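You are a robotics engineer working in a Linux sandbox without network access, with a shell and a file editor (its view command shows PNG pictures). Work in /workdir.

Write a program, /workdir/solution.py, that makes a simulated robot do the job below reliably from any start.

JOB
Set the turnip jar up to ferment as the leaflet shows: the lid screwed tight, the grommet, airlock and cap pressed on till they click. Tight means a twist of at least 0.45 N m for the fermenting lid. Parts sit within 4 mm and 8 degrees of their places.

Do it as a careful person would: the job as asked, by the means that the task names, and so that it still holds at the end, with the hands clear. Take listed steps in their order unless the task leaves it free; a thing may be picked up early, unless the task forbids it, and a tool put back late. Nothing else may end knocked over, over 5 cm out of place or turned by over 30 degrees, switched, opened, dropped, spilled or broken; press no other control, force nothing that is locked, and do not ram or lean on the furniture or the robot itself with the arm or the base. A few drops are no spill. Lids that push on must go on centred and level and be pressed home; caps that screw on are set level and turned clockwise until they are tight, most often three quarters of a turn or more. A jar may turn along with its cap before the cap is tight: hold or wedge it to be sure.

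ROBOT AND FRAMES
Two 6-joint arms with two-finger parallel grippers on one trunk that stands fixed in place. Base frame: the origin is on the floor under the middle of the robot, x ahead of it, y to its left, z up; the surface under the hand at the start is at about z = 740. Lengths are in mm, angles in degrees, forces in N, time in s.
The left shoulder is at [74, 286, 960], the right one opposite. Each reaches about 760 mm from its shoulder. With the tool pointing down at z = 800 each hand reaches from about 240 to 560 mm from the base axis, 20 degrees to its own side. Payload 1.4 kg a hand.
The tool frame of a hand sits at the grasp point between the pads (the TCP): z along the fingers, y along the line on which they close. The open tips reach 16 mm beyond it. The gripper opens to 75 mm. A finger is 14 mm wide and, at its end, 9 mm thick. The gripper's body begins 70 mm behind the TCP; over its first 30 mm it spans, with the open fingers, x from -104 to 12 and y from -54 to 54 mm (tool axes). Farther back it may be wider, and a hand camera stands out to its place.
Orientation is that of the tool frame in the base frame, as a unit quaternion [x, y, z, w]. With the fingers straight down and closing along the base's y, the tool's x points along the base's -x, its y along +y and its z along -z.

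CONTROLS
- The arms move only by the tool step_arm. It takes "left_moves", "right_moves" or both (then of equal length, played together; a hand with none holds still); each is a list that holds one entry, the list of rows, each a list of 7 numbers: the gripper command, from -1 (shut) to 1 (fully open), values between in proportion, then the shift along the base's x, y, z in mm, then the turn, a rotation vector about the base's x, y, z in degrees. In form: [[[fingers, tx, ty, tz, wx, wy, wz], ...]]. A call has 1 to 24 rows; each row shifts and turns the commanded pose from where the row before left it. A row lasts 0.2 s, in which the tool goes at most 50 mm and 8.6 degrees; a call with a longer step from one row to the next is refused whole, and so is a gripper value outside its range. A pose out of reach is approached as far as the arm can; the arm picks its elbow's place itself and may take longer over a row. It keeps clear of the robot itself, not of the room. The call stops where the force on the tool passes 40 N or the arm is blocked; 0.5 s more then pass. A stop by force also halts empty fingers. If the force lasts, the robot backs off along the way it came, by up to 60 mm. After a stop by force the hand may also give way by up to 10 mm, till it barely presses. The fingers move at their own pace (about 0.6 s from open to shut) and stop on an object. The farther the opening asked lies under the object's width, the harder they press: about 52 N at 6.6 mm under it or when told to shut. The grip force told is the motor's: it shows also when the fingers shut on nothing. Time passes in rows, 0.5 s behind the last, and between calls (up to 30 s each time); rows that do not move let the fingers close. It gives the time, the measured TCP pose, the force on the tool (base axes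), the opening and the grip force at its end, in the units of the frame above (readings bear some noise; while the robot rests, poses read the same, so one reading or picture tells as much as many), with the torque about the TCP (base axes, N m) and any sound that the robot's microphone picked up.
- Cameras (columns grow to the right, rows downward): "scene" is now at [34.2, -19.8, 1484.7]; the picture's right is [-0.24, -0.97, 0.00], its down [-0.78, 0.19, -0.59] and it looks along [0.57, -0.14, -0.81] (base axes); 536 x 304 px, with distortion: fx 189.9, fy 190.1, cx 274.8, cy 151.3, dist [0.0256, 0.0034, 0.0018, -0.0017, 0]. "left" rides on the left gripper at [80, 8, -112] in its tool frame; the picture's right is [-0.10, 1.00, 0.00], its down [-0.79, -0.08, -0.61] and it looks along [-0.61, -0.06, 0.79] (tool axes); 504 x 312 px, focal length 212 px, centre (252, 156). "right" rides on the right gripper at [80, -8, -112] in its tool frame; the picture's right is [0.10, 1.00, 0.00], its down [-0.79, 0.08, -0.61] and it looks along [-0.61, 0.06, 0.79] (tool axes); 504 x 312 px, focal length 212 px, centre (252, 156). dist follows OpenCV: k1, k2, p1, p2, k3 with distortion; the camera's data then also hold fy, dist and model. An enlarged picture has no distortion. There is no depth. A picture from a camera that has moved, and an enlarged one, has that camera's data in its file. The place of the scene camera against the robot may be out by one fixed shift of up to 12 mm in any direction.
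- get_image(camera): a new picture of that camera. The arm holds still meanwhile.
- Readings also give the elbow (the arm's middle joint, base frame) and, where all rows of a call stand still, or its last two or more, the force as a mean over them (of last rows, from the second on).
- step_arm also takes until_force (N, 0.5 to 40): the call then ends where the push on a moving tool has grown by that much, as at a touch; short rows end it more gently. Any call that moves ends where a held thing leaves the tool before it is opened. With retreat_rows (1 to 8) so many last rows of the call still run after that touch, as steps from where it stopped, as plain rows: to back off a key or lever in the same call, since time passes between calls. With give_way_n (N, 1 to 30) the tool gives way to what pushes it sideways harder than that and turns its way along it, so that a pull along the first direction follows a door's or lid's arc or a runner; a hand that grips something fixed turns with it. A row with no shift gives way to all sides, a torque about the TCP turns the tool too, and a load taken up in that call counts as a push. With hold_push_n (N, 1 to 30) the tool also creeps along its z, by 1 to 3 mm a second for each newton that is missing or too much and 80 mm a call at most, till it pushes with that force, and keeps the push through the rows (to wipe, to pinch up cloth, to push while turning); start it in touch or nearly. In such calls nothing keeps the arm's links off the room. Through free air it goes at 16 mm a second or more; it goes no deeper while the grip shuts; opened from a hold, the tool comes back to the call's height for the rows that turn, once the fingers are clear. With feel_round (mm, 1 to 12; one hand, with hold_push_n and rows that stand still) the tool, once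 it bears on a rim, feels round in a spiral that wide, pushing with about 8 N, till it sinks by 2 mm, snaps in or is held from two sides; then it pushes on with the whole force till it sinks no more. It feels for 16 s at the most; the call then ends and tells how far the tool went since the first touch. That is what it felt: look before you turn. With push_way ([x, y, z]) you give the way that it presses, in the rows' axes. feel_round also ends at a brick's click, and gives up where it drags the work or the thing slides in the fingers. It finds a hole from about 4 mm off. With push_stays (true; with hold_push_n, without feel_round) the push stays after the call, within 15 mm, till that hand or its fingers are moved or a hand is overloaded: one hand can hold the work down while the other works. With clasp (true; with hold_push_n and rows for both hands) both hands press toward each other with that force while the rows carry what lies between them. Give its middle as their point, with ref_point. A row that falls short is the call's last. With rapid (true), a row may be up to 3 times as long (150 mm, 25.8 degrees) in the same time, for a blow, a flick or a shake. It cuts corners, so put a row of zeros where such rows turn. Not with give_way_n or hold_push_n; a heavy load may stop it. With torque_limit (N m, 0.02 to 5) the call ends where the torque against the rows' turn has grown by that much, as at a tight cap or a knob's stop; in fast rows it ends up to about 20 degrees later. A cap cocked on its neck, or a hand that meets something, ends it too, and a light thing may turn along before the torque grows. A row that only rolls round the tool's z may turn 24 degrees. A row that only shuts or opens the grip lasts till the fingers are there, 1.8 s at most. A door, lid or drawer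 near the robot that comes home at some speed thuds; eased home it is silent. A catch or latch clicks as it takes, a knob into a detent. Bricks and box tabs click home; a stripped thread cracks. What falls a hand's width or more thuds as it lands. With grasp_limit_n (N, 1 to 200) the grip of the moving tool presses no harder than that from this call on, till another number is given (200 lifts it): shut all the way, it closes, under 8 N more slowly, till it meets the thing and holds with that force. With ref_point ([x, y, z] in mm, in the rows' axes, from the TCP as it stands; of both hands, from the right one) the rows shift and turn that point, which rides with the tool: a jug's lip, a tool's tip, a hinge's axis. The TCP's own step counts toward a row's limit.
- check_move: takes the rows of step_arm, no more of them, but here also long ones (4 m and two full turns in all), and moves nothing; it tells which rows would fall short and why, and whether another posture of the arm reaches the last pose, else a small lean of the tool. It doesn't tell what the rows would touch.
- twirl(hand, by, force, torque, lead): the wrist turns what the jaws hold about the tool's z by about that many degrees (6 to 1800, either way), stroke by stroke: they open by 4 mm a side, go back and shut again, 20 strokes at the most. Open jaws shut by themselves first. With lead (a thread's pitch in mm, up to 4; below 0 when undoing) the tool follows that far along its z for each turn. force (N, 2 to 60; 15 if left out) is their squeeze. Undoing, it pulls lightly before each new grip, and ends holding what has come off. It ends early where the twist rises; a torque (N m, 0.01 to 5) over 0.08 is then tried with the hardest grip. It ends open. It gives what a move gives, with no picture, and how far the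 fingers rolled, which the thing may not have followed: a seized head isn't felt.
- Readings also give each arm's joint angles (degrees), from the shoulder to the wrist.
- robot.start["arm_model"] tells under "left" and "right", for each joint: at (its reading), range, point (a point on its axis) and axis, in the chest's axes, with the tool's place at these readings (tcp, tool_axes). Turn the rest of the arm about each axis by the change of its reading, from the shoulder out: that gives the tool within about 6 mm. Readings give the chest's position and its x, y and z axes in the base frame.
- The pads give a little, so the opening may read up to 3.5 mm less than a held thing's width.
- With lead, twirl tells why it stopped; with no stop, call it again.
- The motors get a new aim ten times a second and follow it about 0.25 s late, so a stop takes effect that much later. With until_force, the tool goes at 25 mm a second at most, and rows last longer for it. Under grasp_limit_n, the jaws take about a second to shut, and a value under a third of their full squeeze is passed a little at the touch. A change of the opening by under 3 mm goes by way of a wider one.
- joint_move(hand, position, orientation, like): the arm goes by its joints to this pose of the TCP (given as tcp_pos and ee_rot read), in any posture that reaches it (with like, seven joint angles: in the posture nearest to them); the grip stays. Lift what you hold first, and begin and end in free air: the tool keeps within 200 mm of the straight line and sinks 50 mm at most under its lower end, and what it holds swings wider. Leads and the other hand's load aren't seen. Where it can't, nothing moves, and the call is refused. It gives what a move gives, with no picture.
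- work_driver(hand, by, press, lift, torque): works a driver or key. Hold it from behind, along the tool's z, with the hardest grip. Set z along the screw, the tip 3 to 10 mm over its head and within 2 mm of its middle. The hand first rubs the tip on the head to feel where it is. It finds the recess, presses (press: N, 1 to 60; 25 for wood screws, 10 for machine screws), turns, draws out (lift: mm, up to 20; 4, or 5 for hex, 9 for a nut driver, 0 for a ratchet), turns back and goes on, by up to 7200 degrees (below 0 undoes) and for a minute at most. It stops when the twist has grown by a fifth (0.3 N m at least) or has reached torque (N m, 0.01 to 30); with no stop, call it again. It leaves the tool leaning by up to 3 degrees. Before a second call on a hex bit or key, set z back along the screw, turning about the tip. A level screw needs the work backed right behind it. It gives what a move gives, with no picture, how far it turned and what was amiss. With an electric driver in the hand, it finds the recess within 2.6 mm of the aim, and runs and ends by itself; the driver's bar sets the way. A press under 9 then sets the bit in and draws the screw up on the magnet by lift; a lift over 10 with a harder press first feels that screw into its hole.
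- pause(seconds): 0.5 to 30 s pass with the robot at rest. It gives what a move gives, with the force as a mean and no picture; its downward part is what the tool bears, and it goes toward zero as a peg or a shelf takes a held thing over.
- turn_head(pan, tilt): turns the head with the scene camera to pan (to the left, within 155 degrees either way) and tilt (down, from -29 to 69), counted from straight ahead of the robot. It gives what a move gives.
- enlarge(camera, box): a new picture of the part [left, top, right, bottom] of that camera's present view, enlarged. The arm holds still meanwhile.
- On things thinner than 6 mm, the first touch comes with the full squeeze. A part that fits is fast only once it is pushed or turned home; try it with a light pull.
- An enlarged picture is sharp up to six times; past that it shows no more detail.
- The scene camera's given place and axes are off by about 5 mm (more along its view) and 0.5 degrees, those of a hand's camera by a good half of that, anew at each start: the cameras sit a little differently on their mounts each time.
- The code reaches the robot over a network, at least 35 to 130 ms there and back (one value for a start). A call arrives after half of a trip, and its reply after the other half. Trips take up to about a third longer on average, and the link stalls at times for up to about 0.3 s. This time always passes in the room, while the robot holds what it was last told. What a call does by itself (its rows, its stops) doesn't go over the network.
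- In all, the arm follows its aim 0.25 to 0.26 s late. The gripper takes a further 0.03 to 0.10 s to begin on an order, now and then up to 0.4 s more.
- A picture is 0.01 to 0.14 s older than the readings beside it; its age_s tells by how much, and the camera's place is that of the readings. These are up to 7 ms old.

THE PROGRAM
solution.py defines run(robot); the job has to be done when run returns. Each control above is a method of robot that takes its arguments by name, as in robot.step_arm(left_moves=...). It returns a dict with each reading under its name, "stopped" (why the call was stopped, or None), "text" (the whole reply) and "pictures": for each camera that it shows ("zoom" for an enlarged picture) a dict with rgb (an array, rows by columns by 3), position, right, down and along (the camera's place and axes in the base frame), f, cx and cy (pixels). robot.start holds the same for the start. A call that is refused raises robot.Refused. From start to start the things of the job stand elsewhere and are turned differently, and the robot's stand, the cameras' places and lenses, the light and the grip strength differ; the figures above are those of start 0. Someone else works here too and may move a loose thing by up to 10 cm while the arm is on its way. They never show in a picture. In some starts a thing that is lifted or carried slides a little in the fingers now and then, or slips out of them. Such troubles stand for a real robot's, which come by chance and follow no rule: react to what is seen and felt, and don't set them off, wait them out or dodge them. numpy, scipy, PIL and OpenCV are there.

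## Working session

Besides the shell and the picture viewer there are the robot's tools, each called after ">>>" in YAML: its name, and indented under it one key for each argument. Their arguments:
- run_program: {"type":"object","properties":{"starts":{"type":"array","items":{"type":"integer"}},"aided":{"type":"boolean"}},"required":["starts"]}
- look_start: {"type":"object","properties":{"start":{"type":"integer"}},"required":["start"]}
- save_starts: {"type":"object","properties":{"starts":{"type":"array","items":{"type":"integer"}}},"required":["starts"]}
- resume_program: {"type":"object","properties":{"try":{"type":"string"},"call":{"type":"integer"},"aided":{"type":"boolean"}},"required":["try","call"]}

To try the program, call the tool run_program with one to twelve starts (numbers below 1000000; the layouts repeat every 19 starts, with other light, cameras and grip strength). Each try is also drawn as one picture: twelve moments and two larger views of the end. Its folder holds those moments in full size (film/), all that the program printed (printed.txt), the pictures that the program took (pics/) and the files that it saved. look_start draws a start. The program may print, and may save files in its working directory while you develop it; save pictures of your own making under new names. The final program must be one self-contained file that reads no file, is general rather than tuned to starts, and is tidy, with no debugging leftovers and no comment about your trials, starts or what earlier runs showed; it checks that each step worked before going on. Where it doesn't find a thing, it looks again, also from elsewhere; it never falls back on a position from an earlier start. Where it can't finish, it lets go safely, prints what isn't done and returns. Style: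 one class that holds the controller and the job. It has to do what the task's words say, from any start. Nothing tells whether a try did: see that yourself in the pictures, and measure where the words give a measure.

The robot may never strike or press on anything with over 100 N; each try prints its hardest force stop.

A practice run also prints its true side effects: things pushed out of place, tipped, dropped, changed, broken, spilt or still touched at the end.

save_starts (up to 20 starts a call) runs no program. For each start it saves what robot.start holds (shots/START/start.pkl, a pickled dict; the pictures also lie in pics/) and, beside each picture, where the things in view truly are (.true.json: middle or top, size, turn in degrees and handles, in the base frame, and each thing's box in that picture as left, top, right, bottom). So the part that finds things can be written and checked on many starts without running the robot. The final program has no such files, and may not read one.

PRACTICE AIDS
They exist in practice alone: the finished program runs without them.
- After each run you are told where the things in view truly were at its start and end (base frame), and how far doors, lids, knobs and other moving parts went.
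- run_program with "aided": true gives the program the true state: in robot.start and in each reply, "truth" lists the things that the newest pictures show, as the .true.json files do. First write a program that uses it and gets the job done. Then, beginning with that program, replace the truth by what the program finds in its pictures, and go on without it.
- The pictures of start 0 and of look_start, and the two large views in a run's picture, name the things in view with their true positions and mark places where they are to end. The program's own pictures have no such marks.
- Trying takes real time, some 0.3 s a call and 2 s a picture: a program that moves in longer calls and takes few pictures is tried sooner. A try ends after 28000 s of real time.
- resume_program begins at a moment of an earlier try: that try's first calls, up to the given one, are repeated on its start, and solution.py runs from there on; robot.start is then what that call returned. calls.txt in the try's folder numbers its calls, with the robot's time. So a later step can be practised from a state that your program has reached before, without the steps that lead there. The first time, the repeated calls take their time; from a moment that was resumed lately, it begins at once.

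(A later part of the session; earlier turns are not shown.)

```bash
cd /workdir && sed -n 1,380p src/52_job.py
```

```text
    # ------------------------------------------------------------ fetching a part

    def locate(self, name):
        """The loose part of this kind that is easiest to take."""
        if all(thing.name != name for thing in self.things):
            self.seek([name])
        found = [thing for thing in self.things if thing.name == name]
        if not found:
            raise RuntimeError(f'the {name} is not to be seen')
        if len(found) > 1:
            return min(found, key=lambda thing: self.grips(name, thing, thing).cost.min() - 100 * on_jar(thing))
        return found[0]

    def fetch(self, name):
        """Pick up a part of this kind. Returns the hand that holds it."""
        thing, near = self.locate(name), None
        for looks in range(6):
            if not thing.sure:
                hand = self.vantage(thing.at, lambda sight: 15 * abs(abs(sight @ thing.axis) - 0.8))
                thing, near = self.inspect(hand, thing), None
                continue
            plan = self.plan(thing, near)
            hand, rise = plan.hand, rise_over(name, thing, plan.hold)
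            at = tool_at(thing, plan.hold, plan.axes)
            if hand == near and norm(self.tool(hand).at - at) < rise + 75 + 2 * abs(plan.hold.aside) + 20 * looks:
                self.pick(thing, plan)
                return hand
            self.park(OTHER[hand])
            self.open(hand, 75)
            ways = np.array([(rise + up) * UP - back * plan.axes[:, 2] for back, up in ((45, 5), (25, 20), (0, 8))])
            postures = inverse(hand, at + ways, plan.axes, self.cameras[hand].error)
            postures = postures[np.isfinite(strain(postures))]
            self.travel(hand, postures[np.argmax(np.minimum(self.room(hand, postures), 12))])
            thing, near = self.inspect(hand, thing), hand
        raise RuntimeError(f'no settled view of the {name}')

    def pick(self, thing, plan):
        name, hand, hold, axes = thing.name, plan.hand, plan.hold, plan.axes
        rise, before = rise_over(name, thing, hold), thing.axis
        self.tried.append(Data(hand=hand, at=thing.at, axes=axes))
        self.open(hand, hold.width + 18)
        self.travel(hand, self.solve(hand, tool_at(thing, hold, axes) + (rise + 6) * UP, axes))
        self.ease(hand, tool_at(thing, hold, axes) + rise * UP, axes, 1.6)
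        if self.inspect(hand, thing, anew=False) is not thing:
            raise RuntimeError(f'the {name} has moved')
        axes = turn(swing(before, thing.axis)) @ axes
        self.grasp(hand, thing, hold, axes)
        self.forget(thing)
        self.tried.pop()
        self.shift(hand, (45 + on_jar(thing) * PARTS[name].meet / 2) * UP, 0.4)
        self.check_load(hand)

    def grasp(self, hand, thing, hold, axes, fixed=False):
        """Lower the fingers around a thing and shut them, which centres it. A fixed one is not to be lifted."""
        at = tool_at(thing, hold, axes)
        if not fixed:
            self.ease(hand, at + 5 * UP, axes, within=2.5)
        for _ in range(3):
            self.ease(hand, at, axes, 2.0, free=False)
            if self.height_over(hand, at) < 2.5 or self.now[hand + '_force'][2] > 3:
                break
            self.arms[hand].aim = self.joints(hand)
        if self.height_over(hand, at) > (4 if fixed else 6):
            raise RuntimeError(f'the fingers do not get down to the {thing.name}')
        here = self.tool(hand)
        self.shut(hand, hold.width)
        x, _, z = (thing.at - here.at) @ here.axes
        self.arms[hand].load = Data(name=thing.name, at=np.array([x, -hold.aside, z]), axis=thing.axis @ here.axes,
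                                    hold=hold, fixed=fixed, tries=0)

    def take_hold(self, hand, part, hold, heading, tilt):
        """Grip a part that is in its place on the jar. Returns the tool's axes."""
        at, axes = grip_on(pose(part.at), hold, heading, tilt)
        rise = rise_over(part.name, part, hold) - 4
        self.open(hand, hold.width + 20)
        self.travel(hand, self.solve(hand, at + (rise + 14) * UP, axes))
        self.ease(hand, at + rise * UP, axes, 2.0)
        self.check_seat(hand, part, 3.0)
        self.grasp(hand, Data(name=part.name, at=part.at, axis=UP), hold, axes, fixed=True)
        return axes

    def easiest_grip(self, part):
        """The hand, heading and tilt with which a part in its place is best gripped."""
        grips = self.grips(part.name, pose(part.at), part, fitting=True)
        h, k = np.unravel_index(grips.cost[:, 0].argmin(), grips.cost[:, 0].shape)
        self.park(OTHER[list(SIDES)[h]])
        return list(SIDES)[h], grips.heading[h, 0, k], TILTS[k]

    def holding(self, hand, goal, axes):
        """Place and axes, near these, of the tool that brings the part in its fingers to a pose."""
        load = self.arms[hand].load
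        axes = turn(swing(axes @ load.axis, goal.axis)) @ axes
        return goal.at - axes @ load.at, axes

    def put_down(self, hand, goal, axes):
        load = self.arms[hand].load
        at, axes = self.holding(hand, goal, axes)
        self.travel(hand, self.solve(hand, at + 30 * UP, axes))
        self.check_load(hand)
        at, axes = self.holding(hand, goal, axes)
        self.ease(hand, at + 8 * UP, axes)
        self.ease(hand, at - 1.5 * UP, axes, 2.0, free=False)
        thing = self.new_thing(load.name, self.load_pose(hand))
        thing.sure = True
        self.open(hand, load.hold.width + 16)
        self.things.append(thing)
        self.shift(hand, (rise_over(load.name, thing, load.hold) + 20) * UP, 0.3)

    # ------------------------------------------------------------ fitting a part

    def seat(self, name):
        """The pose that a part has in its place."""
        if name == 'weight':
            follower = self.fitted[0]
            return pose(follower.at + (14 * len(self.fitted) - 27) * follower.axis, follower.axis)
        under = self.under(name)
        return stacked([under.name, name], under)[1][1]

    def under(self, name):
        """What a part is lined up with."""
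        place = {'weight': 0, 'grommet': 4, 'cup': 4, 'bell': 6, 'cap': 6}.get(name)
        return self.jar if place is None else self.fitted[place]

    def mark(self):
        """The plainest thing that is fixed to the jar."""
        return self.fitted[min(len(self.fitted) - 1, 4)] if len(self.fitted) > 3 else self.jar

    def sight_jar(self, hand):
        """Find the jar anew with the camera of a hand."""
        mark = self.mark()
        others = self.others(mark)
        for reach in (25.0, 120.0):
            view = self.look(hand, around(mark.name, mark, reach))
            if mark is self.jar:
                seen = find_jar(view, mark, reach, others=others)
            else:
                seen = fit(mark.name, search(mark.name, mark, view, reach)[0], view, others, 7.0, 2.0, (20, 20, 3))
            if seen.score > 0.58 and seen.seen > 0.25:
                self.move_jar(seen.at - mark.at)
                return
        raise RuntimeError('the jar is not where it was seen')

    def beside(self, hand, at, axes):
        """A posture near this pose from which the camera sees the top of the jar past the part in the fingers."""
        top = ring_points('gasket', stacked(['jar', 'gasket'], self.jar)[1][1])
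        lens, back, options = self.cameras[hand].lens, unit((axes[:, 0] - axes[:, 2]) * [1, 1, 0]), []
        for side, far, pitch in itertools.product((-85, 85, -50, 50), (35, 80, 130), (0, 15, 30, 50)):
            place, tipped = at + far * back + side * axes[:, 1], turn(pitch * np.cross(back, UP)) @ axes
            pixels = project(lens, (top - place) @ tipped)
            unseen = ((pixels < 10) | (pixels > lens.size - 10)).any(1).mean()
            posture = inverse(hand, place, tipped, self.cameras[hand].error)
            options.append((strain(posture) + 3 * (abs(side) < 60) + far / 50 + pitch / 10 + 15 * unseen, posture))
        cost, posture = min(options, key=lambda option: option[0])
        if not np.isfinite(cost):
            raise RuntimeError(f'the {hand} arm does not reach the jar')
        return posture

    def refit(self, view, thing, others=(), height=1.0):
        """Bring the place of the jar, or of a part on it, up to date. Tells whether the picture agrees with it."""
        lean, first = 2.0 if thing.name in ('follower', 'cup', 'cap') else 0.7, thing.name
        starts, found, others = [thing.at], [], [*self.others(thing), *others]
        if thing is self.jar:
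            first, height = ['jar', 'turnips'], 2.5
        if thing.name == 'follower':
            starts += [np.append(self.jar.at[:2], thing.at[2]) + 7 * level(heading) for heading in range(0, 360, 60)]
        for start in starts:
            seen = pose(start, thing.axis)
            for names, slack in ((first, 6.0), (thing.name, 2.0)):
                seen = fit(names, seen, view, others, slack, lean, (4.0, 4.0, height))
            found.append(seen)
            if seen.score > 0.7:
                break
        seen = max(found, key=lambda each: each.evidence)
        if seen.seen < 0.15 or seen.score < 0.45:
            return seen.seen < 0.15
        if lean < 1:
            self.move_jar((seen.at - thing.at) * min(3 * seen.seen, 1))
            return True
        for weight in self.fitted[1:3] if thing.name == 'follower' else ():
            weight.at = weight.at + seen.at - thing.at
        thing.at, thing.axis = seen.at, seen.axis
        return True

    def check_seat(self, hand, under, height=1.0):
        """Look closely at the jar, or at a part on it."""
        if not self.refit(self.look(hand, around(under.name, under, 8.0)), under, height=height):
            raise RuntimeError(f'the {under.name} is not where it was seen')

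    def bring_over(self, hand, axes, meet):
        """Hold the part just over its seat, lined up by the camera. Returns the tool's pose with the part home."""
        name = self.arms[hand].load.name
        at, axes = self.holding(hand, self.seat(name), axes)
        self.travel(hand, self.beside(hand, at + (meet + 32) * UP, axes))
        self.sight_jar(hand)
        at, axes = self.holding(hand, self.seat(name), axes)
        self.travel(hand, self.solve(hand, at + (meet + 20) * UP, axes))
        for _ in range(3):
            self.ease(hand, at + (meet + 11) * UP, axes, 2.0)
            self.check_load(hand)
            self.check_seat(hand, self.under(name))
            at, axes = self.holding(hand, self.seat(name), axes)
            if norm((self.tool(hand).at - at)[:2]) < 4 and self.height_over(hand, at) > meet + 1:
                return at, axes
        raise RuntimeError(f'the {name} does not line up')

    def sight_across(self, hand):
        """Have the other hand see how the held cap stands over the cup, as one camera tells distance poorly."""
        load, here, held, cup = self.arms[hand].load, self.tool(hand), self.load_pose(hand), self.under('cap')
        ahead = unit(np.cross(here.axes[:, 1], UP))
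        dislike = lambda sight: 20 * (sight @ ahead) ** 2 + 8 * (sight[:, 2] + 0.4) ** 2
        other = self.vantage(held.at - 20 * UP, dislike, (200.0, 250.0, 300.0), [OTHER[hand]])
        view = self.look(other, np.vstack([around('cap', held, 14.0), around('cup', cup, 12.0)]))
        by = search('cap', held, view, 16.0)[0].at - held.at
        hide_hand(view, self.gap(hand), Data(at=here.at + by, axes=here.axes))
        cap = fit('cap', pose(held.at + by, held.axis), view, (), 4.0, 3.0, 8.0)
        under = fit('cup', pose(cup.at + cap.at - held.at, cup.axis), view, [('cap', cap)], 4.0, 2.0, 3.0)
        across, rim = unit(np.cross(UP, cap.at - view.eye)), SHAPES['cup'].height / 2
        miss = (cap.at - under.at - rim * under.axis - (held.at - cup.at - rim * cup.axis)) @ across / (ahead @ across)
        if min(cap.score, under.score) < 0.55 or abs(miss) > 4:
            raise RuntimeError('the cap is not to be seen from the side')
        load.at = load.at + miss * ahead @ here.axes

    def pushing(self, hand, postures, forces):
        """What to tell the arm to push down with these forces in these postures, as far as it will be told ahead."""
        error, load, path = self.cameras[hand].error, self.arms[hand].load, []
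        for posture, force in zip(postures, forces):
            ahead = lean_on(hand, posture, error, load.at if load else PAD, -force * UP)
            places = forward(hand, np.array([posture, posture + ahead]))
            share = max(norm(places.at[1] - places.at[0]) / 100, degrees_apart(*places.axes) / 19, 1)
            path.append(posture + ahead / share)

    def lean(self, hand, at, axes, before, force, radius=0.0, rows=4):
        """Change the tool's downward push at this pose, and feel round in a spiral."""
        rising = int(abs(force - before) / 3) + 1
        forces = np.append(np.linspace(before, force, rising + 1)[1:], np.full(rows, force))
        shares = np.append(np.zeros(rising), np.arange(1, rows + 1) / rows)
        spiral = [radius * min(2 * share, 1, 8 * (1 - share)) * level(900 * share) for share in shares]
        path = self.pushing(hand, self.solve(hand, at + np.array(spiral), axes), forces)
        self.play(hand, self.tremble(hand, path, 2, 1.1), bearing=True)

    def hook_in(self, hand, at, axes):
        """Dip the far side of the gasket's lip into the neck, push it against the glass, and let the rest down."""
        arm, error = self.arms[hand], self.cameras[hand].error
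        far = unit(axes @ arm.load.at * [1, 1, 0])
        lip = at + axes @ arm.load.at + 38 * far - 5 * UP
        dips, outs, ups, pushes, presses = np.array([(1, -6, 10, 0, 0), (1, -6, -1, 0, 1), (1, 1, -1, 1.5, 2),
                                                     (0, 1, 0, 1.5, 2), (0, 0, 0, 0, 1.5)]).T
        for degrees in (12, 9, 6):
            tipped = np.array([turn(degrees * dip * np.cross(UP, far)) for dip in dips])
            places = lip + tipped @ (at - lip) + np.outer(outs, far) + np.outer(ups, UP)
            if np.isfinite(strain(inverse(hand, places, tipped @ axes, error))).all():
                break
        for posture, push, press in zip(self.solve(hand, places, tipped @ axes), pushes, presses):
            aim = posture + lean_on(hand, posture, error, arm.load.at, push * far - press * UP)
            self.play(hand, self.tremble(hand, np.linspace(arm.aim, aim, 11)[1:], 5, 1.2))

    def enter(self, hand, at, axes, meet):
        """Feel the part into the mouth of its seat. Tells whether it has sunk in."""
        self.ease(hand, at + (meet + 4) * UP, axes, 2.0, within=1.5)
        if self.arms[hand].load.name == 'gasket':
            self.hook_in(hand, at, axes)
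            if self.height_over(hand, at) > meet - 4:
                self.hook_in(hand, at, axes)
        else:
            self.play(hand, self.tremble(hand, self.line(hand, at + max(meet - 9, 0) * UP, axes, 1.5), 3))
        for force, radius in ((3.0, 2.5), (4.0, 4.5)):
            height = self.height_over(hand, at)
            if height < meet - 4.5:
                break
            self.lean(hand, at + (height - 1) * UP, axes, force / 2, force, radius, 18)
        return self.height_over(hand, at) < meet - 4.5

    def taps(self, hand, at, axes):
        """Paths that set the finger tips down on a spot again and again, and let them patter on it."""
        for up in (0.5, 0.0, 1.0, -0.5, 0.5, -1.0, 1.5, 0.0):
            self.ease(hand, at + 5 * UP, axes, 2.0)
            yield self.tremble(hand, self.line(hand, at + up * UP, axes, 1.5), 3, 1.1)
            yield self.tremble(hand, [self.arms[hand].aim] * 6, 3)
            self.relax(hand)

    def presses(self, hand, at, axes, high, force):
        """Paths that press ever harder. The shoulder is told ahead by as much as it sticks, so the push is straight."""
        for more in (0, 2, 4):
            self.let_down(hand, at + (high - 1.5) * UP, axes, 5.5)
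            posture = self.joints(hand)
            for push in np.arange(force + more) + 1:
                posture[1] = self.joints(hand)[1]
                yield self.pushing(hand, [posture] * 2, [push] * 2) + SHOULDER * self.friction(hand, posture)
            self.relax(hand)
            high = np.clip(self.height_over(hand, at), 1.0, high)
            self.slide(hand, -10.0)

    def tips_on(self, hand, name, axes, high):
        """The tool's pose with its tips on top of a part in its seat, tilted further if the arm would be stretched."""
        top, tilts = self.seat(name).at + (SHAPES[name].height / 2 + TIP) * UP, np.arange(0, 16, 5.0)
        options = axes @ about(1, -tilts)
        lifted = inverse(hand, top + (high + 15) * UP - options @ PAD, options, self.cameras[hand].error)
        axes = options[np.argmin(2 * strain(lifted) + tilts / 20)]
        return top - axes @ PAD, axes

    def press_home(self, hand, name, axes, high):
        """Press on a part, which stands so high over its seat, till it clicks. Light taps mostly do for the cap.

        The finger tips do it: were the part held, its click would jerk the joint under it open.
        """
        part, snaps = PARTS[name], self.snaps
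        at, axes = self.tips_on(hand, name, axes, high)
        self.ease(hand, at + (high + 12) * UP, axes, 2.5)
        self.open(hand, part.tips)
        taps = self.taps(hand, at, axes) if name == 'cap' else ()
        for path in itertools.chain(taps, self.presses(hand, at, axes, high, part.press)):
            if self.snaps == snaps:
                self.play(hand, path, bearing=True)
            if self.snaps > snaps:
                return self.relax(hand)

    def stands_ready(self, thing):
        """Tells whether a part stands in the mouth of its seat, so that it only wants pressing."""
        part, off = PARTS[thing.name], thing.at - self.seat(thing.name).at
        return part.tips and norm(off[:2]) < 6 and -4 < off[2] < part.meet - 3 and angle(thing.axis, UP) < 8

    def press_again(self, thing):
        name, high = thing.name, max(thing.at[2] - self.seat(thing.name).at[2], 1.0)
        hand, heading, tilt = self.easiest_grip(thing)
        self.tried.append(Data(hand=hand, at=thing.at, axes=tool(heading, tilt)))
        at, axes = self.tips_on(hand, name, tool(heading, tilt), high + 10)
        self.open(hand, 75)
        self.travel(hand, self.beside(hand, at + (high + 32) * UP, axes))
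        self.sight_jar(hand)
        self.travel(hand, self.solve(hand, self.tips_on(hand, name, axes, high)[0] + (high + 20) * UP, axes))
        self.check_seat(hand, self.under(name))
        self.forget(thing)
        self.placed = Data(name=name, meet=PARTS[name].meet, snaps=self.snaps, looks=0)
        self.press_home(hand, name, axes, high)
        self.shift(hand, 45 * UP, 0.3)
        self.confirm(hand)

    def sight_cap(self, hand):
        """See how the cap lies on the cup: level, or hooked over one side of its rim."""
        seat = self.seat('cap')
        view = self.look(hand, around('cap', seat, 16.0))
        start = search('cap', pose(seat.at + 3 * UP), view, 14.0)[0]
        starts = [pose(start.at, unit(UP + 0.3 * level(heading))) for heading in range(0, 360, 60)]
        cap = best_fit('cap', [start, *starts], view, self.others(), 5.0, 4.0, enough=0.9)
        if cap.score < 0.55 or cap.seen < 0.3:
            raise RuntimeError('the cap is not to be seen on the cup')
        self.move_jar((cap.at - 8 * cap.axis - seat.at) * [1, 1, 0])
        return cap

    def nudge(self, cap):
        """Push a cap that hangs askew toward its high side with one finger. Returns the hand and its axes."""
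        hold, low = holds('cap')[0], unit(cap.axis * [1, 1, 0])
        costs = self.grips('cap', self.seat('cap'), fitting=True).all[:, 0]
        costs += 15 * np.cos(np.radians(HEADINGS - heading_of(low))) ** 2
        h, k, j = np.unravel_index(costs.argmin(), costs.shape)
        hand, (at, axes) = list(SIDES)[h], grip_on(self.seat('cap'), hold, HEADINGS[j], TILTS[k])
        self.park(OTHER[hand])
        self.open(hand, 72)
        self.travel(hand, self.solve(hand, at + 45 * UP, axes))
        self.ease(hand, at + 30 * UP, axes, 2.0)
        cap, out = self.sight_cap(hand), axes[:, 1] * np.sign(axes[:, 1] @ low)
        at, axes = grip_on(pose(cap.at - 3 * UP - 6 * out), hold, HEADINGS[j], TILTS[k])
        self.ease(hand, at, axes, 2.0)
        here = self.tool(hand)
        edge = (ring_points('cap', cap) - here.at - here.axes @ PAD) @ out
        gap = 2 * max(edge.max() - NUDGE, NUDGE + 1 - edge.min())
        self.play(hand, [self.arms[hand].aim] * 6, np.minimum(gap + np.array([10, 6.6, 3.3, 0, 0, 0]), 72))
        self.open(hand, 72)
        self.shift(hand, 32 * UP, 0.3)
        return hand, axes

    def right_cap(self, hand, axes):
        """See to it that the cap, once let go, lies level on the cup. Returns the hand over it and its axes."""
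        self.shift(hand, 22 * UP, 0.3)
        for _ in range(6):
            cap = self.sight_cap(hand)
            if angle(cap.axis, UP) >= 6:
                hand, axes = self.nudge(cap)
            elif cap.at[2] > self.seat('cap').at[2] + 6:
```

```bash
cd /workdir && sed -n 380,740p src/52_job.py
```

```text
            elif cap.at[2] > self.seat('cap').at[2] + 6:
                raise RuntimeError('the cap lies on top of the rim')
            else:
                return hand, axes
        raise RuntimeError('the cap hangs askew')

    def insert(self, hand, axes):
        """Put the part that a hand holds in its place, let go of it, and see that it sits there."""
        load = self.arms[hand].load
        name, part = load.name, PARTS[load.name]
        lower = 14 * (len(self.fitted) - 1) if name == 'weight' else 0
        meet, stop = part.meet - lower, part.stop - lower
        load.tries += 1
        self.tried.append(Data(hand=hand, at=self.seat(name).at + part.stop * UP, axes=axes))
        self.placed = Data(name=name, meet=meet, snaps=self.snaps, looks=0)
        at, axes = self.bring_over(hand, axes, meet)
        if name == 'cap' and self.attempt(self.sight_across, hand):
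            at, axes = self.holding(hand, self.seat(name), axes)
        if name == 'bell':
            stop = max(stop, self.fitted[6].at[2] + SHAPES['cup'].height / 2 + TIP + 7 - (at + axes @ PAD)[2])
        if name in ('bell', 'cap'):
            self.let_down(hand, at + stop * UP, axes, meet + 3.5 - stop)
        elif not self.enter(hand, at, axes, meet) and name != 'gasket':
            raise RuntimeError(f'the {name} does not go in')
        if name == 'weight' and self.height_over(hand, at) > stop + 2:
            self.slide(hand, self.height_over(hand, at) - stop)
        load.fixed = True
        if part.press and not part.tips:
            self.play(hand, self.tremble(hand, self.line(hand, at + stop * UP, axes, 2.5), 5))
            self.lean(hand, at + stop * UP, axes, 0.0, part.press)
        high = self.height_over(hand, at)
        self.relax(hand)
        self.open(hand, load.hold.width + (3.5 if name == 'weight' else 14))
        if name == 'weight':
            self.open(hand, load.hold.width - 18)
        if name == 'cap' and self.snaps == self.placed.snaps:
            (hand, axes), high = self.right_cap(hand, axes), 1.0
        if part.tips and self.snaps == self.placed.snaps:
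            self.press_home(hand, name, axes, max(high, 1.0))
        self.shift(hand, (meet - (high if part.tips else stop) + 35) * UP, 0.3)
        self.confirm(hand)

    def sight_placed(self, hand):
        """See where the part that was let go over the jar has come to lie."""
        name, meet, seat = self.placed.name, self.placed.meet, self.seat(self.placed.name)
        margin = 45.0 if self.placed.looks else 12.0
        view = self.look(hand, np.vstack([around(name, seat, margin), around(name, pose(seat.at + meet * UP), 4.0)]))
        self.refit(view, self.under(name), [(name, seat)])
        seat, others = self.seat(name), self.others()
        seat.at = seat.at + (name == 'lid') * PARTS[name].stop * UP
        seen, high = (fit(name, pose(seat.at + up * UP), view, others, 7.0, 6.0, (5.0, 5.0, 8.0))
                      for up in (0, 0.75 * meet))
        seen = high if high.score > max(seen.score + 0.1, 0.65) else seen
        if seen.score < 0.6:
            start, leans = search(name, seat, view, margin)[0], (15, 90) if SHAPES[name].radius < 20 else (15,)
            starts = [pose(start.at, turn(lean * level(way)) @ UP) for lean in leans for way in range(0, 360, 60)]
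            other = best_fit(name, [start, *starts], view, others, 7.0, 8.0, enough=0.85)
            seen = other if other.score > 0.68 else seen
        self.placed.looks += 1
        return seen, seat

    def confirm(self, hand):
        """Count the part that was put on as fitted if it has clicked or, if it has no click, is seen in its place."""
        placed, (seen, seat) = self.placed, self.sight_placed(hand)
        name, part, off = placed.name, PARTS[placed.name], seen.at - seat.at
        if not (part.tips and self.snaps > placed.snaps):
            if seen.score < 0.55 or seen.seen < 0.2:
                self.placed = placed if placed.looks < 3 else None
                raise RuntimeError(f'the {name} is not to be seen in its place')
            if part.tips or not -9 < off[2] < part.play[0] or norm(off[:2]) > 14 or angle(seen.axis, UP) > part.play[1]:
                self.placed = None
                self.things.append(self.new_thing(name, seen))
                raise RuntimeError(f'the {name} has not gone home')
        self.fitted.append(Data(name=name, at=seen.at if name == 'follower' else seat.at, axis=UP))
        self.tried, self.placed = [], None

    def follower_aside(self):
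        return norm((self.fitted[0].at - self.jar.at)[:2])

    def centre_follower(self, within):
        """The follower slides about in the jar: take it by its stem and bring it to the middle."""
        follower = self.fitted[0]
        for _ in range(4):
            hand = self.vantage(follower.at + 20 * UP, lambda sight: 10 * (1 + sight[:, 2]), (190.0, 230.0))
            self.sight_jar(hand)
            view = self.look(hand, around('follower', follower, 16.0))
            if not (self.refit(view, self.jar) and self.refit(view, follower)):
                raise RuntimeError('the follower is not to be seen in the jar')
            if self.follower_aside() < within:
                break
            hand, heading, tilt = self.easiest_grip(follower)
            axes = self.take_hold(hand, follower, Data(level=21.0, aside=0.0, roll=0.0, width=12.0), heading, tilt)
            for part in self.fitted:
                part.at = np.append(self.jar.at[:2], part.at[2])
            self.ease(hand, *self.holding(hand, pose(follower.at), axes), 1.0, within=0.8)
            self.open(hand, 30)
            self.shift(hand, 45 * UP, 0.3)
        self.centred = len(self.fitted)

    # ------------------------------------------------------------ screwing the lid on

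    def stroke_range(self, hand):
        """The cost of a hand's turning the lid, its tilt, and the heading from which and how far it can turn it."""
        lid = self.fitted[4]
        costs = self.grips('lid', pose(lid.at), lid, fitting=True).all[list(SIDES).index(hand), 0]
        usable = np.isfinite(costs) & (costs < costs.min() + 1.5) & (TILTS[:, None] > 10)
        k = np.argmax(usable.sum(1) - np.minimum(costs.min(1), 99))
        first = last = costs[k].argmin()
        while usable[k, (first + 1) % len(HEADINGS)] and first - last < 10:
            first += 1
        while usable[k, last - 1] and first - last < 11:
            last -= 1
        return Data(cost=costs[k].min() + 60 / (first - last) if first > last else np.inf, tilt=TILTS[k],
                    first=10.0 * first - 180, span=10.0 * (first - last))

    def short_strokes(self, hand, holder):
        """The cost of turning the lid by 30 degrees, by tilt and first heading, with the other arm in this place."""
        lid, error = self.fitted[4], self.cameras[hand].error
        tilts, headings = np.meshgrid(TILTS, HEADINGS, indexing='ij')
        at, axes = grip_on(pose(lid.at), holds('lid')[0], headings, tilts)
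        postures, lifted = (inverse(hand, at + up * UP, axes, error) for up in (0, 32))
        costs = (strain(postures) + strain(lifted)) / 2 + ((tilts - 30) / 25) ** 2
        costs[abs(tilts - 25) > 30] = np.inf
        reached, around_it = np.isfinite(costs), self.obstacles(hand, lid) + arm_blocks(holder)
        if reached.any():
            room = clearances(forward(hand, postures[reached], error), hand_balls(72)[16:], around_it)
            costs[reached] += lack_of(room.min(1))
        return np.max([np.roll(costs, k, axis=1) for k in range(4)], axis=0)

    def last_stroke(self, hand):
        """The best short stroke that the robot will make while its other hand holds the jar."""
        costs = self.short_strokes(hand, self.tool(OTHER[hand]))
        heights, turned = np.array([32, 20, 10] + [0] * 7), np.array([0] * 7 + [10, 20, 30])
        while costs.min() < 8:
            k, j = np.unravel_index(costs.argmin(), costs.shape)
            at, axes = grip_on(pose(self.fitted[4].at), holds('lid')[0], HEADINGS[j] - turned, TILTS[k])
            postures = self.solve(hand, at + np.outer(heights, UP), axes)
            if not self.barred(hand, self.pushing(hand, postures, [0] * 4 + [4, 8] + [12] * 4)):
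                return Data(cost=costs[k, j], tilt=TILTS[k], first=HEADINGS[j], span=30.0)
            costs[k - 1:k + 2, np.arange(j - 1, j + 2) % len(HEADINGS)] = np.inf
        raise RuntimeError('one hand is in the way of the other')

    def stroke(self, hand, way, degrees, force, step, enough):
        """Grip the lid's knob and turn it clockwise, pushing down, till the twist is enough.

        Returns how far it has turned, and the twist after each step.
        """
        if not np.isfinite(way.cost):
            raise RuntimeError(f'the {hand} hand cannot turn the lid')
        lid = self.fitted[4]
        self.take_hold(hand, lid, holds('lid')[0], way.first, way.tilt)
        here = self.tool(hand)
        swung = lambda by: (lid.at + about(2, -by) @ (here.at - lid.at), about(2, -by) @ here.axes)
        self.lean(hand, *swung(0), 0.0, force, rows=1)
        turned, twists = 0.0, [0.0]
        while turned < degrees and twists[-1] < enough(twists):
            angles = np.linspace(turned, min(turned + step(twists[-1]), degrees), int(step(twists[-1]) / 5) + 2)[1:]
            postures = [self.solve(hand, *swung(by)) for by in angles]
            self.play(hand, self.pushing(hand, postures, [force] * len(angles)), bearing=True)
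            turned = angles[-1]
            twists.append(self.now[hand + '_moment'][2])
        turned = -turn_of(self.tool(hand).axes @ here.axes.T)[2]
        lid.at[2] = max(lid.at[2] - PITCH * turned / 360, self.seat('lid').at[2])
        self.lean(hand, *swung(turned), force, 0.0, rows=1)
        self.open(hand, 72)
        self.shift(hand, 35 * UP, 0.5)
        return turned, twists[1:]

    def run_down(self):
        """Turn the lid down its thread till it is snug. The push on the lid keeps the jar from turning so far."""
        ways = {hand: self.stroke_range(hand) for hand in SIDES}
        hand = min(SIDES, key=lambda hand: ways[hand].cost + self.arms[hand].parked)
        self.park(OTHER[hand])
        running = []

        def snug(twists):
            return SNUG + (max(np.median(running + twists[1:-1]), 0.1) if len(running + twists) > 2 else SNUG)

        while self.to_run_down > 0:
            degrees = min(ways[hand].span, self.to_run_down + 10)
            turned, twists = self.stroke(hand, ways[hand], degrees, 20.0, lambda twist: 25.0, snug)
            self.to_run_down = 0 if twists[-1] >= snug([0.0] + twists) else self.to_run_down - max(turned, 10)
            running += twists
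        self.sight_jar(hand)

    def handle_grip(self, heading, aslant, tilt):
        axes = tool(heading + 180 + aslant, tilt)
        return self.jar.at + 86 * level(heading) - axes @ (PAD - [0, 0, 6]), axes

    def handle_grips(self, hand, by):
        """The ways for a hand to hold the jar's handle, once that has been turned clockwise by so much."""
        slants, tilts = (each.ravel() for each in np.meshgrid(np.arange(-40, 41, 10.0), np.arange(40, 71, 10.0)))
        error, (at, axes) = self.cameras[hand].error, self.handle_grip(self.handle - by, slants, tilts)
        postures, backed = (inverse(hand, at - back * axes[..., 2], axes, error) for back in (0, 45))
        inward = wrap(SIDES[hand] * (self.handle - by + slants) - 90)
        costs = (strain(postures) + strain(backed)) / 2 + (slants / 30) ** 2 + (by > 0) * (2 + by / 60)
        costs += 8 * (by < 60 and not self.handle_seen)
        costs += np.maximum(60 - tilts, 0) * (0.04 + np.maximum(inward - 15, 0) / 150)
        for tried in self.tried:
            costs += 3 * ramp(degrees_apart(axes, tried.axes), 25, 5) * (tried.hand == hand)
        for k in np.flatnonzero(np.isfinite(costs) & (abs(inward - 20) <= 50)):
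            room = clearances(forward(hand, np.array([postures[k], backed[k]]), error), hand_balls(44),
                              self.obstacles(hand, 'handle')).min()
            if room > 6:
                yield Data(cost=costs[k] + 3 * ramp(room, 18, 4) ** 2, hand=hand, by=by, aslant=slants[k],
                           tilt=tilts[k], place=forward(hand, postures[k], error))

    def plan_hold(self):
        """Which hand is to hold the jar's handle, how, and how far the jar must be turned for it first."""
        options, best = [], Data(cost=np.inf)
        loose = np.vstack([[0, 0, 0], *(ring_points(thing.name, thing) for thing in self.things)])
        for by in range(0, 360, 10):
            if by and distance_to([handle_block(self.jar, self.handle - by - 15)], loose).min() < 5:
                break
            options += [option for hand in SIDES for option in self.handle_grips(hand, by)]
        for option in sorted(options, key=lambda option: option.cost):
            if option.cost < best.cost:
                option.cost += self.short_strokes(OTHER[option.hand], option.place).min()
                best = min(best, option, key=lambda option: option.cost)
        if not np.isfinite(best.cost):
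            raise RuntimeError('no hand can hold the jar')
        return best

    def hold_handle(self, hold):
        hand = hold.hand
        self.open(hand, 44)
        at, axes = self.handle_grip(self.handle, hold.aslant, hold.tilt)
        self.tried.append(Data(hand=hand, at=at, axes=axes))
        self.travel(hand, self.solve(hand, at - 45 * axes[:, 2], axes))
        self.arms[hand].way_out = -axes[:, 2]
        self.ease(hand, at, axes, free=False)
        self.shut(hand, 12.0)

    def tighten(self):
        """Twist the lid tight while the other hand holds the jar by its handle."""
        hold = self.plan_hold()
        hand = OTHER[hold.hand]
        if hold.by:
            way = self.stroke_range(hand)
            self.handle -= self.stroke(hand, way, min(hold.by + 5, way.span), 3.0, lambda twist: 50.0,
                                       lambda twists: TIGHT)[0]
            return self.sight_jar(hand)
        self.hold_handle(hold)
        way = self.last_stroke(hand)
        for _ in range(10):
            twists = self.stroke(hand, way, way.span, 10.0, lambda twist: 5.0 if twist < 0.5 else 3.5,
                                 lambda twists: TIGHT)[1]
            self.tight = twists[-1] >= TIGHT
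            if self.tight:
                break
        self.open(hold.hand, 44)
        self.withdraw(hold.hand)

    # ------------------------------------------------------------ the job

    def prepare(self):
        """Map the table and get to know both arms."""
        self.call('turn_head', pan=0, tilt=60)
        for hand in SIDES:
            self.park(hand)
        self.snap('scene')
        self.survey()
        for hand in SIDES:
            if hand not in self.calibrated:
                self.calibrate(hand)
                self.park(hand)
        self.survey()
        self.seek(PARTS)

    def step(self, after_trouble):
        """Do the next thing that is to be done."""
        done = len(self.fitted)
        if len(self.calibrated) < 2:
            return self.prepare()
        if after_trouble or (done == 5 and self.to_run_down <= 0 and not self.tight):
            self.survey()
        if done == 5 and not self.tight:
            return self.run_down() if self.to_run_down > 0 else self.tighten()
        holder = next((hand for hand in SIDES if self.arms[hand].load), None)
        if self.centred < done <= 3 and not (holder or self.placed) and (done == 3 or self.follower_aside() > 6):
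            return self.centre_follower(2.2 if done == 3 else 5.0)
        if self.placed and not holder and ORDER[done] in self.missing():
            steep = 0.85 - 0.15 * self.placed.looks
            hand = self.vantage(self.seat(ORDER[done]).at, lambda sight: 10 * abs(sight[:, 2] + steep), (200.0, 250.0))
            self.sight_jar(hand)
            return self.confirm(hand)
        self.placed = None
        for thing in self.things:
            if thing.name == ORDER[done] and self.stands_ready(thing) and len(self.tried) < 4:
                return self.press_again(thing)
        if not after_trouble:
            self.glance()
        hand = holder or self.fetch(ORDER[done])
        plan = self.plan_onward(hand)
        if plan.stopover:
            return self.put_down(hand, plan.stopover, plan.axes_there)
        return self.insert(hand, plan.axes_there)

    def draw_back(self):
        """After a trouble: stop pushing, let go of all but a part that is being carried, and lift the hands."""
        for hand, arm in self.arms.items():
            if not arm.parked:
                self.relax(hand)
                if not arm.load or arm.load.fixed or self.gap(hand) < arm.load.hold.width - 6:
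                    wider = 30 if arm.way_out[2] < 1 else 3.5 if 52 < self.gap(hand) < 56 else 14
                    self.open(hand, max(arm.gap, self.gap(hand) + wider))
        for hand, arm in self.arms.items():
            if not arm.parked:
                self.withdraw(hand)

    def give_up(self):
        """Put down what is held, and take the hands away."""
        self.draw_back()
        for hand, arm in self.arms.items():
            if arm.load:
                name, axes = arm.load.name, self.tool(hand).axes
                spot = min(self.free_spots(name, None), key=lambda spot: norm(spot - self.tool(hand).at))
                axes = tool(heading_of(spot - [60, 300 * SIDES[hand], 0]), 20)
                goal = pose(spot, axes @ arm.load.axis)
                goal.at[2] += spot[2] - ring_points(name, goal)[:, 2].min()
                self.put_down(hand, goal, axes)
            self.park(hand)

    def attempt(self, action, *arguments):
        """Tells whether an action went through."""
        try:
            action(*arguments)
        except (RuntimeError, ValueError, IndexError, cv2.error, self.robot.Refused) as trouble:
            print('Trouble:', trouble)
            return False
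        return True

    def undone(self):
        sprung = self.clicks < sum(PARTS[part.name].tips > 0 for part in self.fitted)
        return (ORDER[len(self.fitted):] + ['tightening the lid'] * (not self.tight)
                + ['a joint of the airlock, which has sprung open'] * sprung)

    def work(self):
        troubles, went_well = 0, True
        for _ in range(80):
            done = len(self.fitted)
            if done == len(ORDER) or troubles == 8:
                break
            went_well = self.attempt(self.step, not went_well)
            troubles = 0 if len(self.fitted) > done else troubles + (not went_well)
            if not went_well:
                self.attempt(self.draw_back)
        self.attempt(self.give_up)
        print('Not done: ' + ', '.join(self.undone()) if self.undone() else 'The jar is set up.')


def run(robot):
    Fermenter(robot).work()
```

```bash
cd /workdir && cat src/40_arm.py
```

```text
# ---------------------------------------------------------------- the arms

SIDES = {'left': 1, 'right': -1}
OTHER = {'left': 'right', 'right': 'left'}
JOINT_LOW = np.array([-148.0, -88.0, 2.0, -88.0, 2.0, -118.0])
JOINT_HIGH = np.array([173.0, 118.0, 175.0, 88.0, 178.0, 118.0])
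STRETCHED = 24.0
STIFFNESS = np.array([74.0, 74.0, 74.0, 9.4, 9.4, 9.4])
FRICTION = np.array([0.4, 1.5, 1.15, 1.05, 0.75, 0.8])
SHAKE = np.array([1, 1, -1, 1, 1, 1])
SHOULDER = np.array([0, 1, 0, 0, 0, 0])
CREEPING = np.eye(6)[[0, 1, 3]]
FINGERS_DOWN = np.diag([-1.0, 1.0, -1.0])
PAD = np.array([1.0, 0.0, 9.0])
TIP = 9.0

# A camera's error: six joint offsets (degrees), a shift of its base (mm) and a twist of its mount (degrees).
NO_ERROR = np.zeros(12)
HAND_ERROR = np.array([0.7, 0.7, 0.9, 3.0, 2.0, 2.0, 5.0, 5.0, 5.0, 0.35, 0.35, 0.35])
SCENE_ERROR = np.array([1.0, 1.0, 1.0, 1.0, 1.0, 1.0, 9.0, 9.0, 9.0, 0.6, 0.6, 0.6])


def about(k, degrees):
    """Rotation matrices about the k-th coordinate axis."""
    a, i, j = np.radians(degrees), (k + 1) % 3, (k + 2) % 3
    matrix = np.zeros(np.shape(a) + (3, 3))
    matrix[..., k, k] = 1
    matrix[..., i, i] = matrix[..., j, j] = np.cos(a)
    matrix[..., j, i], matrix[..., i, j] = np.sin(a), -np.sin(a)
    return matrix


def tool(heading, tilt):
    """Axes of a tool that leans outward from straight down, with its camera underneath."""
    return about(2, heading) @ about(1, -np.asarray(tilt)) @ FINGERS_DOWN


def forward(hand, joints, error=NO_ERROR):
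    """Where the elbow, the wrist, the wrist's motor and the tool are at these joint readings."""
    side, q = SIDES[hand], np.moveaxis(np.asarray(joints) + error[:6], -1, 0)
    yaw = about(2, -side * q[0])
    elbow = error[6:9] + [60, 300 * side, 960] + yaw @ [20, 0, 0] + yaw @ about(1, q[1]) @ [0, 0, 264]
    wrist = elbow + yaw @ about(1, q[1] + q[2] - 90) @ [245, 0, 60]
    pitch = yaw @ about(1, q[1] + q[2] + q[3] - 180)
    axes = pitch @ about(0, side * (q[4] - 90)) @ about(2, side * q[5]) @ FINGERS_DOWN
    return Data(elbow=elbow, wrist=wrist, motor=wrist + pitch @ [60, 0, -74],
                at=wrist + pitch @ [0, 0, -74] + axes @ [44, 0, 166.3], axes=axes @ turn(error[9:]))


def inverse(hand, at, axes, error=NO_ERROR):
    """Joint readings that put the tool there; not a number where it is too far."""
    side, axes = SIDES[hand], axes @ turn(-error[9:])
    x, y, z = np.moveaxis(at - axes @ [44, 0, 166.3] - error[6:9] - [60, 300 * side, 960], -1, 0)
    yaw = np.degrees(np.arctan2(y, x))
    rest = about(2, -yaw) @ axes @ FINGERS_DOWN
    pitch = np.degrees(np.arctan2(rest[..., 0, 2], rest[..., 2, 2]))
    roll = -np.degrees(np.arcsin(np.clip(rest[..., 1, 2], -1, 1)))
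    rest = about(0, -roll) @ about(1, -pitch) @ rest
    spin = np.degrees(np.arctan2(rest[..., 1, 0], rest[..., 0, 0]))
    out, up = np.hypot(x, y) - 20 + 74 * np.sin(np.radians(pitch)), z + 74 * np.cos(np.radians(pitch))
    upper, fore, span = 264.0, np.hypot(245, 60), np.hypot(out, up)
    with np.errstate(invalid='ignore'):
        shoulder = 90 - np.degrees(np.arctan2(up, out) + np.arccos((upper**2 + span**2 - fore**2) / (2 * upper * span)))
        elbow = 180 + np.degrees(np.arctan2(60, 245) - np.arccos((upper**2 + fore**2 - span**2) / (2 * upper * fore)))
    joints = [-side * yaw, shoulder, elbow, wrap(pitch - shoulder - elbow + 180), 90 + side * roll, side * spin]
    return np.stack(joints, -1) - error[:6]


def strain(joints):
    """How awkward a posture is: near a joint's end, twisted or stretched. Infinite where it can't be held."""
    room = np.minimum(joints - JOINT_LOW, JOINT_HIGH - joints).min(-1)
    cost = 2 * ramp(room, 18, 4) ** 2 + 3 * ramp(joints[..., 2], 60, STRETCHED) ** 2
    cost = cost + 0.5 * ((joints[..., 4] - 90) / 45) ** 2 + 0.4 * (joints[..., 5] / 70) ** 2
    return np.where((room > 4) & (joints[..., 2] > STRETCHED), cost, np.inf)


def lean_on(hand, joints, error, point, force, torque=(0, 0, 0)):
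    """By how much the soft joints must be told to go on, so that a point of the tool pushes and twists so."""
    here, moved = forward(hand, joints, error), forward(hand, joints + 0.01 * np.eye(6), error)
    shifts = moved.at + moved.axes @ point - here.at - here.axes @ point
    work = shifts / 1000 @ force + np.radians(turn_of(moved.axes @ here.axes.T)) @ torque
    return np.degrees(work / np.radians(0.01) / STIFFNESS)


def hand_balls(gap):
    """Balls (x, y, z, radius) that cover a hand, in its tool frame: four for the tips, the fingers, then the rest."""
    finger = [(3, 4.5, 11.5, 4.5), (-3, 4.5, 11.5, 4.5), (2, 4, -3, 6), (-14, 3, -4, 5), (0, 7, -22, 8),
              (-24, 6, -23, 7), (-5, 13, -45, 13), (-36, 11, -47, 12), (-5, 14, -64, 15), (-45, 13, -66, 14),
              (-85, 12, -70, 13)]
    balls = [(x, side * (gap / 2 + y), z, radius) for x, y, z, radius in finger for side in (-1, 1)]
    balls += [(x, y, -84, 19) for x in (-86, -46, -6) for y in (-38, 0, 38)]
    balls += [(-44, 0, z, 40) for z in (-122, -166, -205, -240)]
    return np.array(balls + [(82, 0, -114, 22), (50, 0, -128, 10), (20, 0, -140, 10)], float)


def block(at, half, axes=np.eye(3)):
    """An obstacle: a box with three half sizes, or a cylinder with its radius and half height."""
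    return Data(at=np.array(at, float), half=np.array(half, float), axes=axes)


def blocks_of(name, at):
    """Cylinders that cover a part."""
    section, cuts = SHAPES[name].section, {'follower': [-20.0], 'lid': [2.0], 'jar': [54.0]}.get(name, [])
    heights = [section[:, 1].min(), *cuts, section[:, 1].max()]
    return [block(at.at + at.axis * (low + high) / 2, (section[section[:, 1] >= low, 0].max(), (high - low) / 2),
                  frame(at.axis)) for low, high in zip(heights, heights[1:])]


def arm_blocks(place):
    """Boxes that cover a hand with some room to spare, and cylinders that cover its motor and its forearm."""
    boxes = (((-20, 0, -28), (38, 45, 45)), ((-45, 0, -85), (69, 68, 28)), ((-44, 0, -170), (52, 52, 80)),
             ((55, 0, -122), (58, 30, 32)))
    forearm = block((place.wrist + place.elbow) / 2, (48, 135), frame(place.elbow - place.wrist))
    return ([block(place.at + place.axes @ middle, half, place.axes) for middle, half in boxes]
            + [block(place.motor, (48, 48), place.axes), forearm])


def handle_block(jar, heading):
    return block(jar.at + 72 * level(heading) - 8 * UP, (25, 10, 39), about(2, heading))


def distance_to(blocks, points):
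    least = np.full(points.shape[:-1], 500.0, np.float32)
    flat = points.reshape(-1, 3)
    low, high = flat.min(0), flat.max(0)
    for each in blocks:
        if norm(each.at - np.clip(each.at, low, high)) < norm(each.half) + 90:
            local = abs(np.float32(points - each.at) @ np.float32(each.axes))
            sizes = [local[..., 0], local[..., 1]] if len(each.half) == 3 else [np.hypot(local[..., 0], local[..., 1])]
            beyond = [size - half for size, half in zip([*sizes, local[..., 2]], np.float32(each.half))]
            outside = np.sqrt(sum(np.maximum(part, 0) ** 2 for part in beyond))
            least = np.minimum(least, outside + np.minimum(np.maximum.reduce(beyond), 0))
    return least


def clearances(place, balls, blocks):
    """For each posture, the room around each ball of the hand and, last, around the wrist and the forearm."""
    points = place.at[:, None] + balls[:, :3] @ np.swapaxes(place.axes, 1, 2)
    forearm = [place.wrist + share * (place.elbow - place.wrist) for share in (0.2, 0.45, 0.7)]
    room = distance_to(blocks, np.concatenate([points, np.stack([place.motor, *forearm], 1)], 1))
    return room - np.append(balls[:, 3], [42, 38, 38, 38])


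def lack_of(room):
    """The cost of having only so much room. The balls are a little larger than the hand."""
    return np.where(room > -5, 3 * ramp(room, 18, 2) ** 2 + 12 * ramp(room, 2, -5), np.inf)


def adjust(cameras, sightings):
    """Find the cameras' errors, and the things' places, that agree best with all that was seen."""
    things = list({id(seen.thing): seen.thing for seen in sightings}.values())
    index = {id(thing): 12 * len(cameras) + 3 * k for k, thing in enumerate(things)}
    for _ in range(5):
        normal = np.zeros((12 * len(cameras) + 3 * len(things),) * 2)
        moment = np.zeros(len(normal))

        def add(columns, rows, miss, soft=np.inf):
            weight = 1 / (1 + miss @ miss / soft ** 2)
            normal[np.ix_(columns, columns)] += weight * rows.T @ rows
            moment[columns] -= weight * rows.T @ miss

        for k, (name, camera) in enumerate(cameras.items()):
            own, mine = np.arange(12) + 12 * k, [seen for seen in sightings if seen.camera == name]
            errors = camera.error + np.vstack([np.zeros(12), 0.01 * np.eye(12)])
            sizes = np.array([expected_error(name, camera, error) for error in errors])
            add(own, (sizes[1:] - sizes[0]).T / 0.01, sizes[0])
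            if not mine:
                continue
            places = [camera_base(name, camera, np.array([seen.joints for seen in mine]), error) for error in errors]
            at = np.array([p.at + (p.axes @ np.array([s.at for s in mine])[..., None])[..., 0] for p in places])
            axis = np.array([(p.axes @ np.array([s.axis for s in mine])[..., None])[..., :2, 0] for p in places])
            for i, seen in enumerate(mine):
                rows = seen.weights @ np.hstack([(at[1:, i] - at[0, i]).T / 0.01, -np.eye(3)])
                add(np.append(own, index[id(seen.thing)] + np.arange(3)), rows,
                    seen.weights @ (at[0, i] - seen.thing.at), 4.0)
                add(own, seen.upright * (axis[1:, i] - axis[0, i]).T / 0.01, seen.upright * axis[0, i], 3.0)
        for thing in things:
            add([index[id(thing)] + 2], np.eye(1) / thing.doubt, (thing.at[2:] - thing.height) / thing.doubt, 4.0)
        step = np.linalg.solve(normal + 1e-4 * np.eye(len(normal)), moment)
        for k, camera in enumerate(cameras.values()):
            camera.error = camera.error + step[12 * k:12 * k + 12]
        for thing in things:
            thing.at = thing.at + step[index[id(thing)]:index[id(thing)] + 3]


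def camera_base(name, camera, joints, error):
    """The frame that a camera rides on: the tool of a hand, or the head."""
    if name in SIDES:
        return forward(name, joints, error)
    return Data(at=camera.home + error[6:9], axes=turn(error[9:]))


def expected_error(name, camera, error):
    """An error in units of its usual size. A hand is about where it reads in its posture at the start."""
    if name not in SIDES:
        return error / SCENE_ERROR
    off = forward(name, camera.home, error).at - forward(name, camera.home).at
    return np.concatenate([error[:6], off, error[9:]]) / HAND_ERROR


# ---------------------------------------------------------------- how the parts are handled

ORDER = ['follower', 'weight', 'weight', 'gasket', 'lid', 'grommet', 'cup', 'bell', 'cap']


def handling(width, levels, meet, lean, stop=0.0, press=0.0, aside=0.0, tilt=55.0, play=(), tips=0.0, ends=False):
    """How a part is gripped and put on.

    The pads close on a width, aside from the axis, at one of these levels over the part's foot (the
    first is the best for fitting it), with the tool tilted no more than so. A short part that lies
    may also be taken by its ends. The part meets the jar so far above its seat. It is let go at stop
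    above the seat, or pressed down with a force: one that clicks by the finger tips, set so far apart.
    It may then seem too high and askew by its play. Let go with no more than this lean, it lands upright.
    """
    return Data(width=width, levels=levels, meet=meet, lean=lean, stop=stop, press=press, aside=aside, tilt=tilt,
                play=play, tips=tips, ends=ends)


SNUG, TIGHT = 0.2, 0.85
THREAD, PITCH = 620.0, 3.0
NUDGE = 3.3
PARTS = {
    'follower': handling(12.0, (37.0, 28.0), meet=52.0, lean=45.0, press=1.0, play=(8.0, 12.0)),
    'weight': handling(54.0, (8.5,), meet=45.0, lean=45.0, stop=36.0, play=(9.0, 13.0)),
    'gasket': handling(10.0, (9.0,), meet=7.5, lean=65.0, press=4.0, aside=40.0, play=(3.2, 3.2)),
    'lid': handling(52.0, (29.5,), meet=16.0, lean=45.0, stop=6.4, press=4.0, play=(3.5, 5.0)),
    'grommet': handling(26.0, (22.0, 14.0), meet=10.5, lean=12.0, press=13.0, tips=8.0, ends=True),
    'cup': handling(36.0, (40.0,), meet=19.0, lean=0.0, press=8.0, tilt=70.0, tips=27.0),
    'bell': handling(21.0, (30.0, 17.0), meet=39.0, lean=15.0, stop=16.0, tilt=95.0, play=(5.0, 8.0), ends=True),
    'cap': handling(42.0, (8.5,), meet=9.0, lean=45.0, stop=4.0, press=12.0, tips=16.0, ends=True),
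}
TILTS = np.arange(-180.0, 180.0, 5.0)
HEADINGS = np.arange(-180.0, 180.0, 10.0)


def holds(name):
    """The ways to hold a part: the pads' level over its middle, their offset from its axis, and the tool's roll."""
    part, height = PARTS[name], SHAPES[name].height
    found = [Data(level=level - height / 2, aside=side * part.aside, roll=0.0, width=part.width)
             for level in part.levels for side in ((-1, 1) if part.aside else (0,))]
    return found + [Data(level=0.0, aside=0.0, roll=90.0, width=height)] * part.ends


def tool_at(at, hold, axes):
    """Place of the tool that holds a part so, with these axes."""
    return at.at + hold.level * at.axis + hold.aside * axes[..., 1] - axes @ PAD


def grip_on(at, hold, heading, tilt):
    """Place and axes of the tool that holds a part so; heading and tilt count from the part's axis."""
    axes = frame(at.axis) @ tool(heading, tilt) @ about(2, hold.roll)
    return tool_at(at, hold, axes), axes


def degrees_apart(axes, other):
    return np.degrees(np.arccos(np.clip(((axes * other).sum((-1, -2)) - 1) / 2, -1, 1)))


def on_jar(at):
    return at.at[2] > TABLE + 90


def rise_over(name, at, hold):
    """How far the hand must rise from a grip for the finger tips to clear the part."""
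    return ring_points(name, at)[:, 2].max() - (at.at + hold.level * at.axis)[2] + TIP + 7
```

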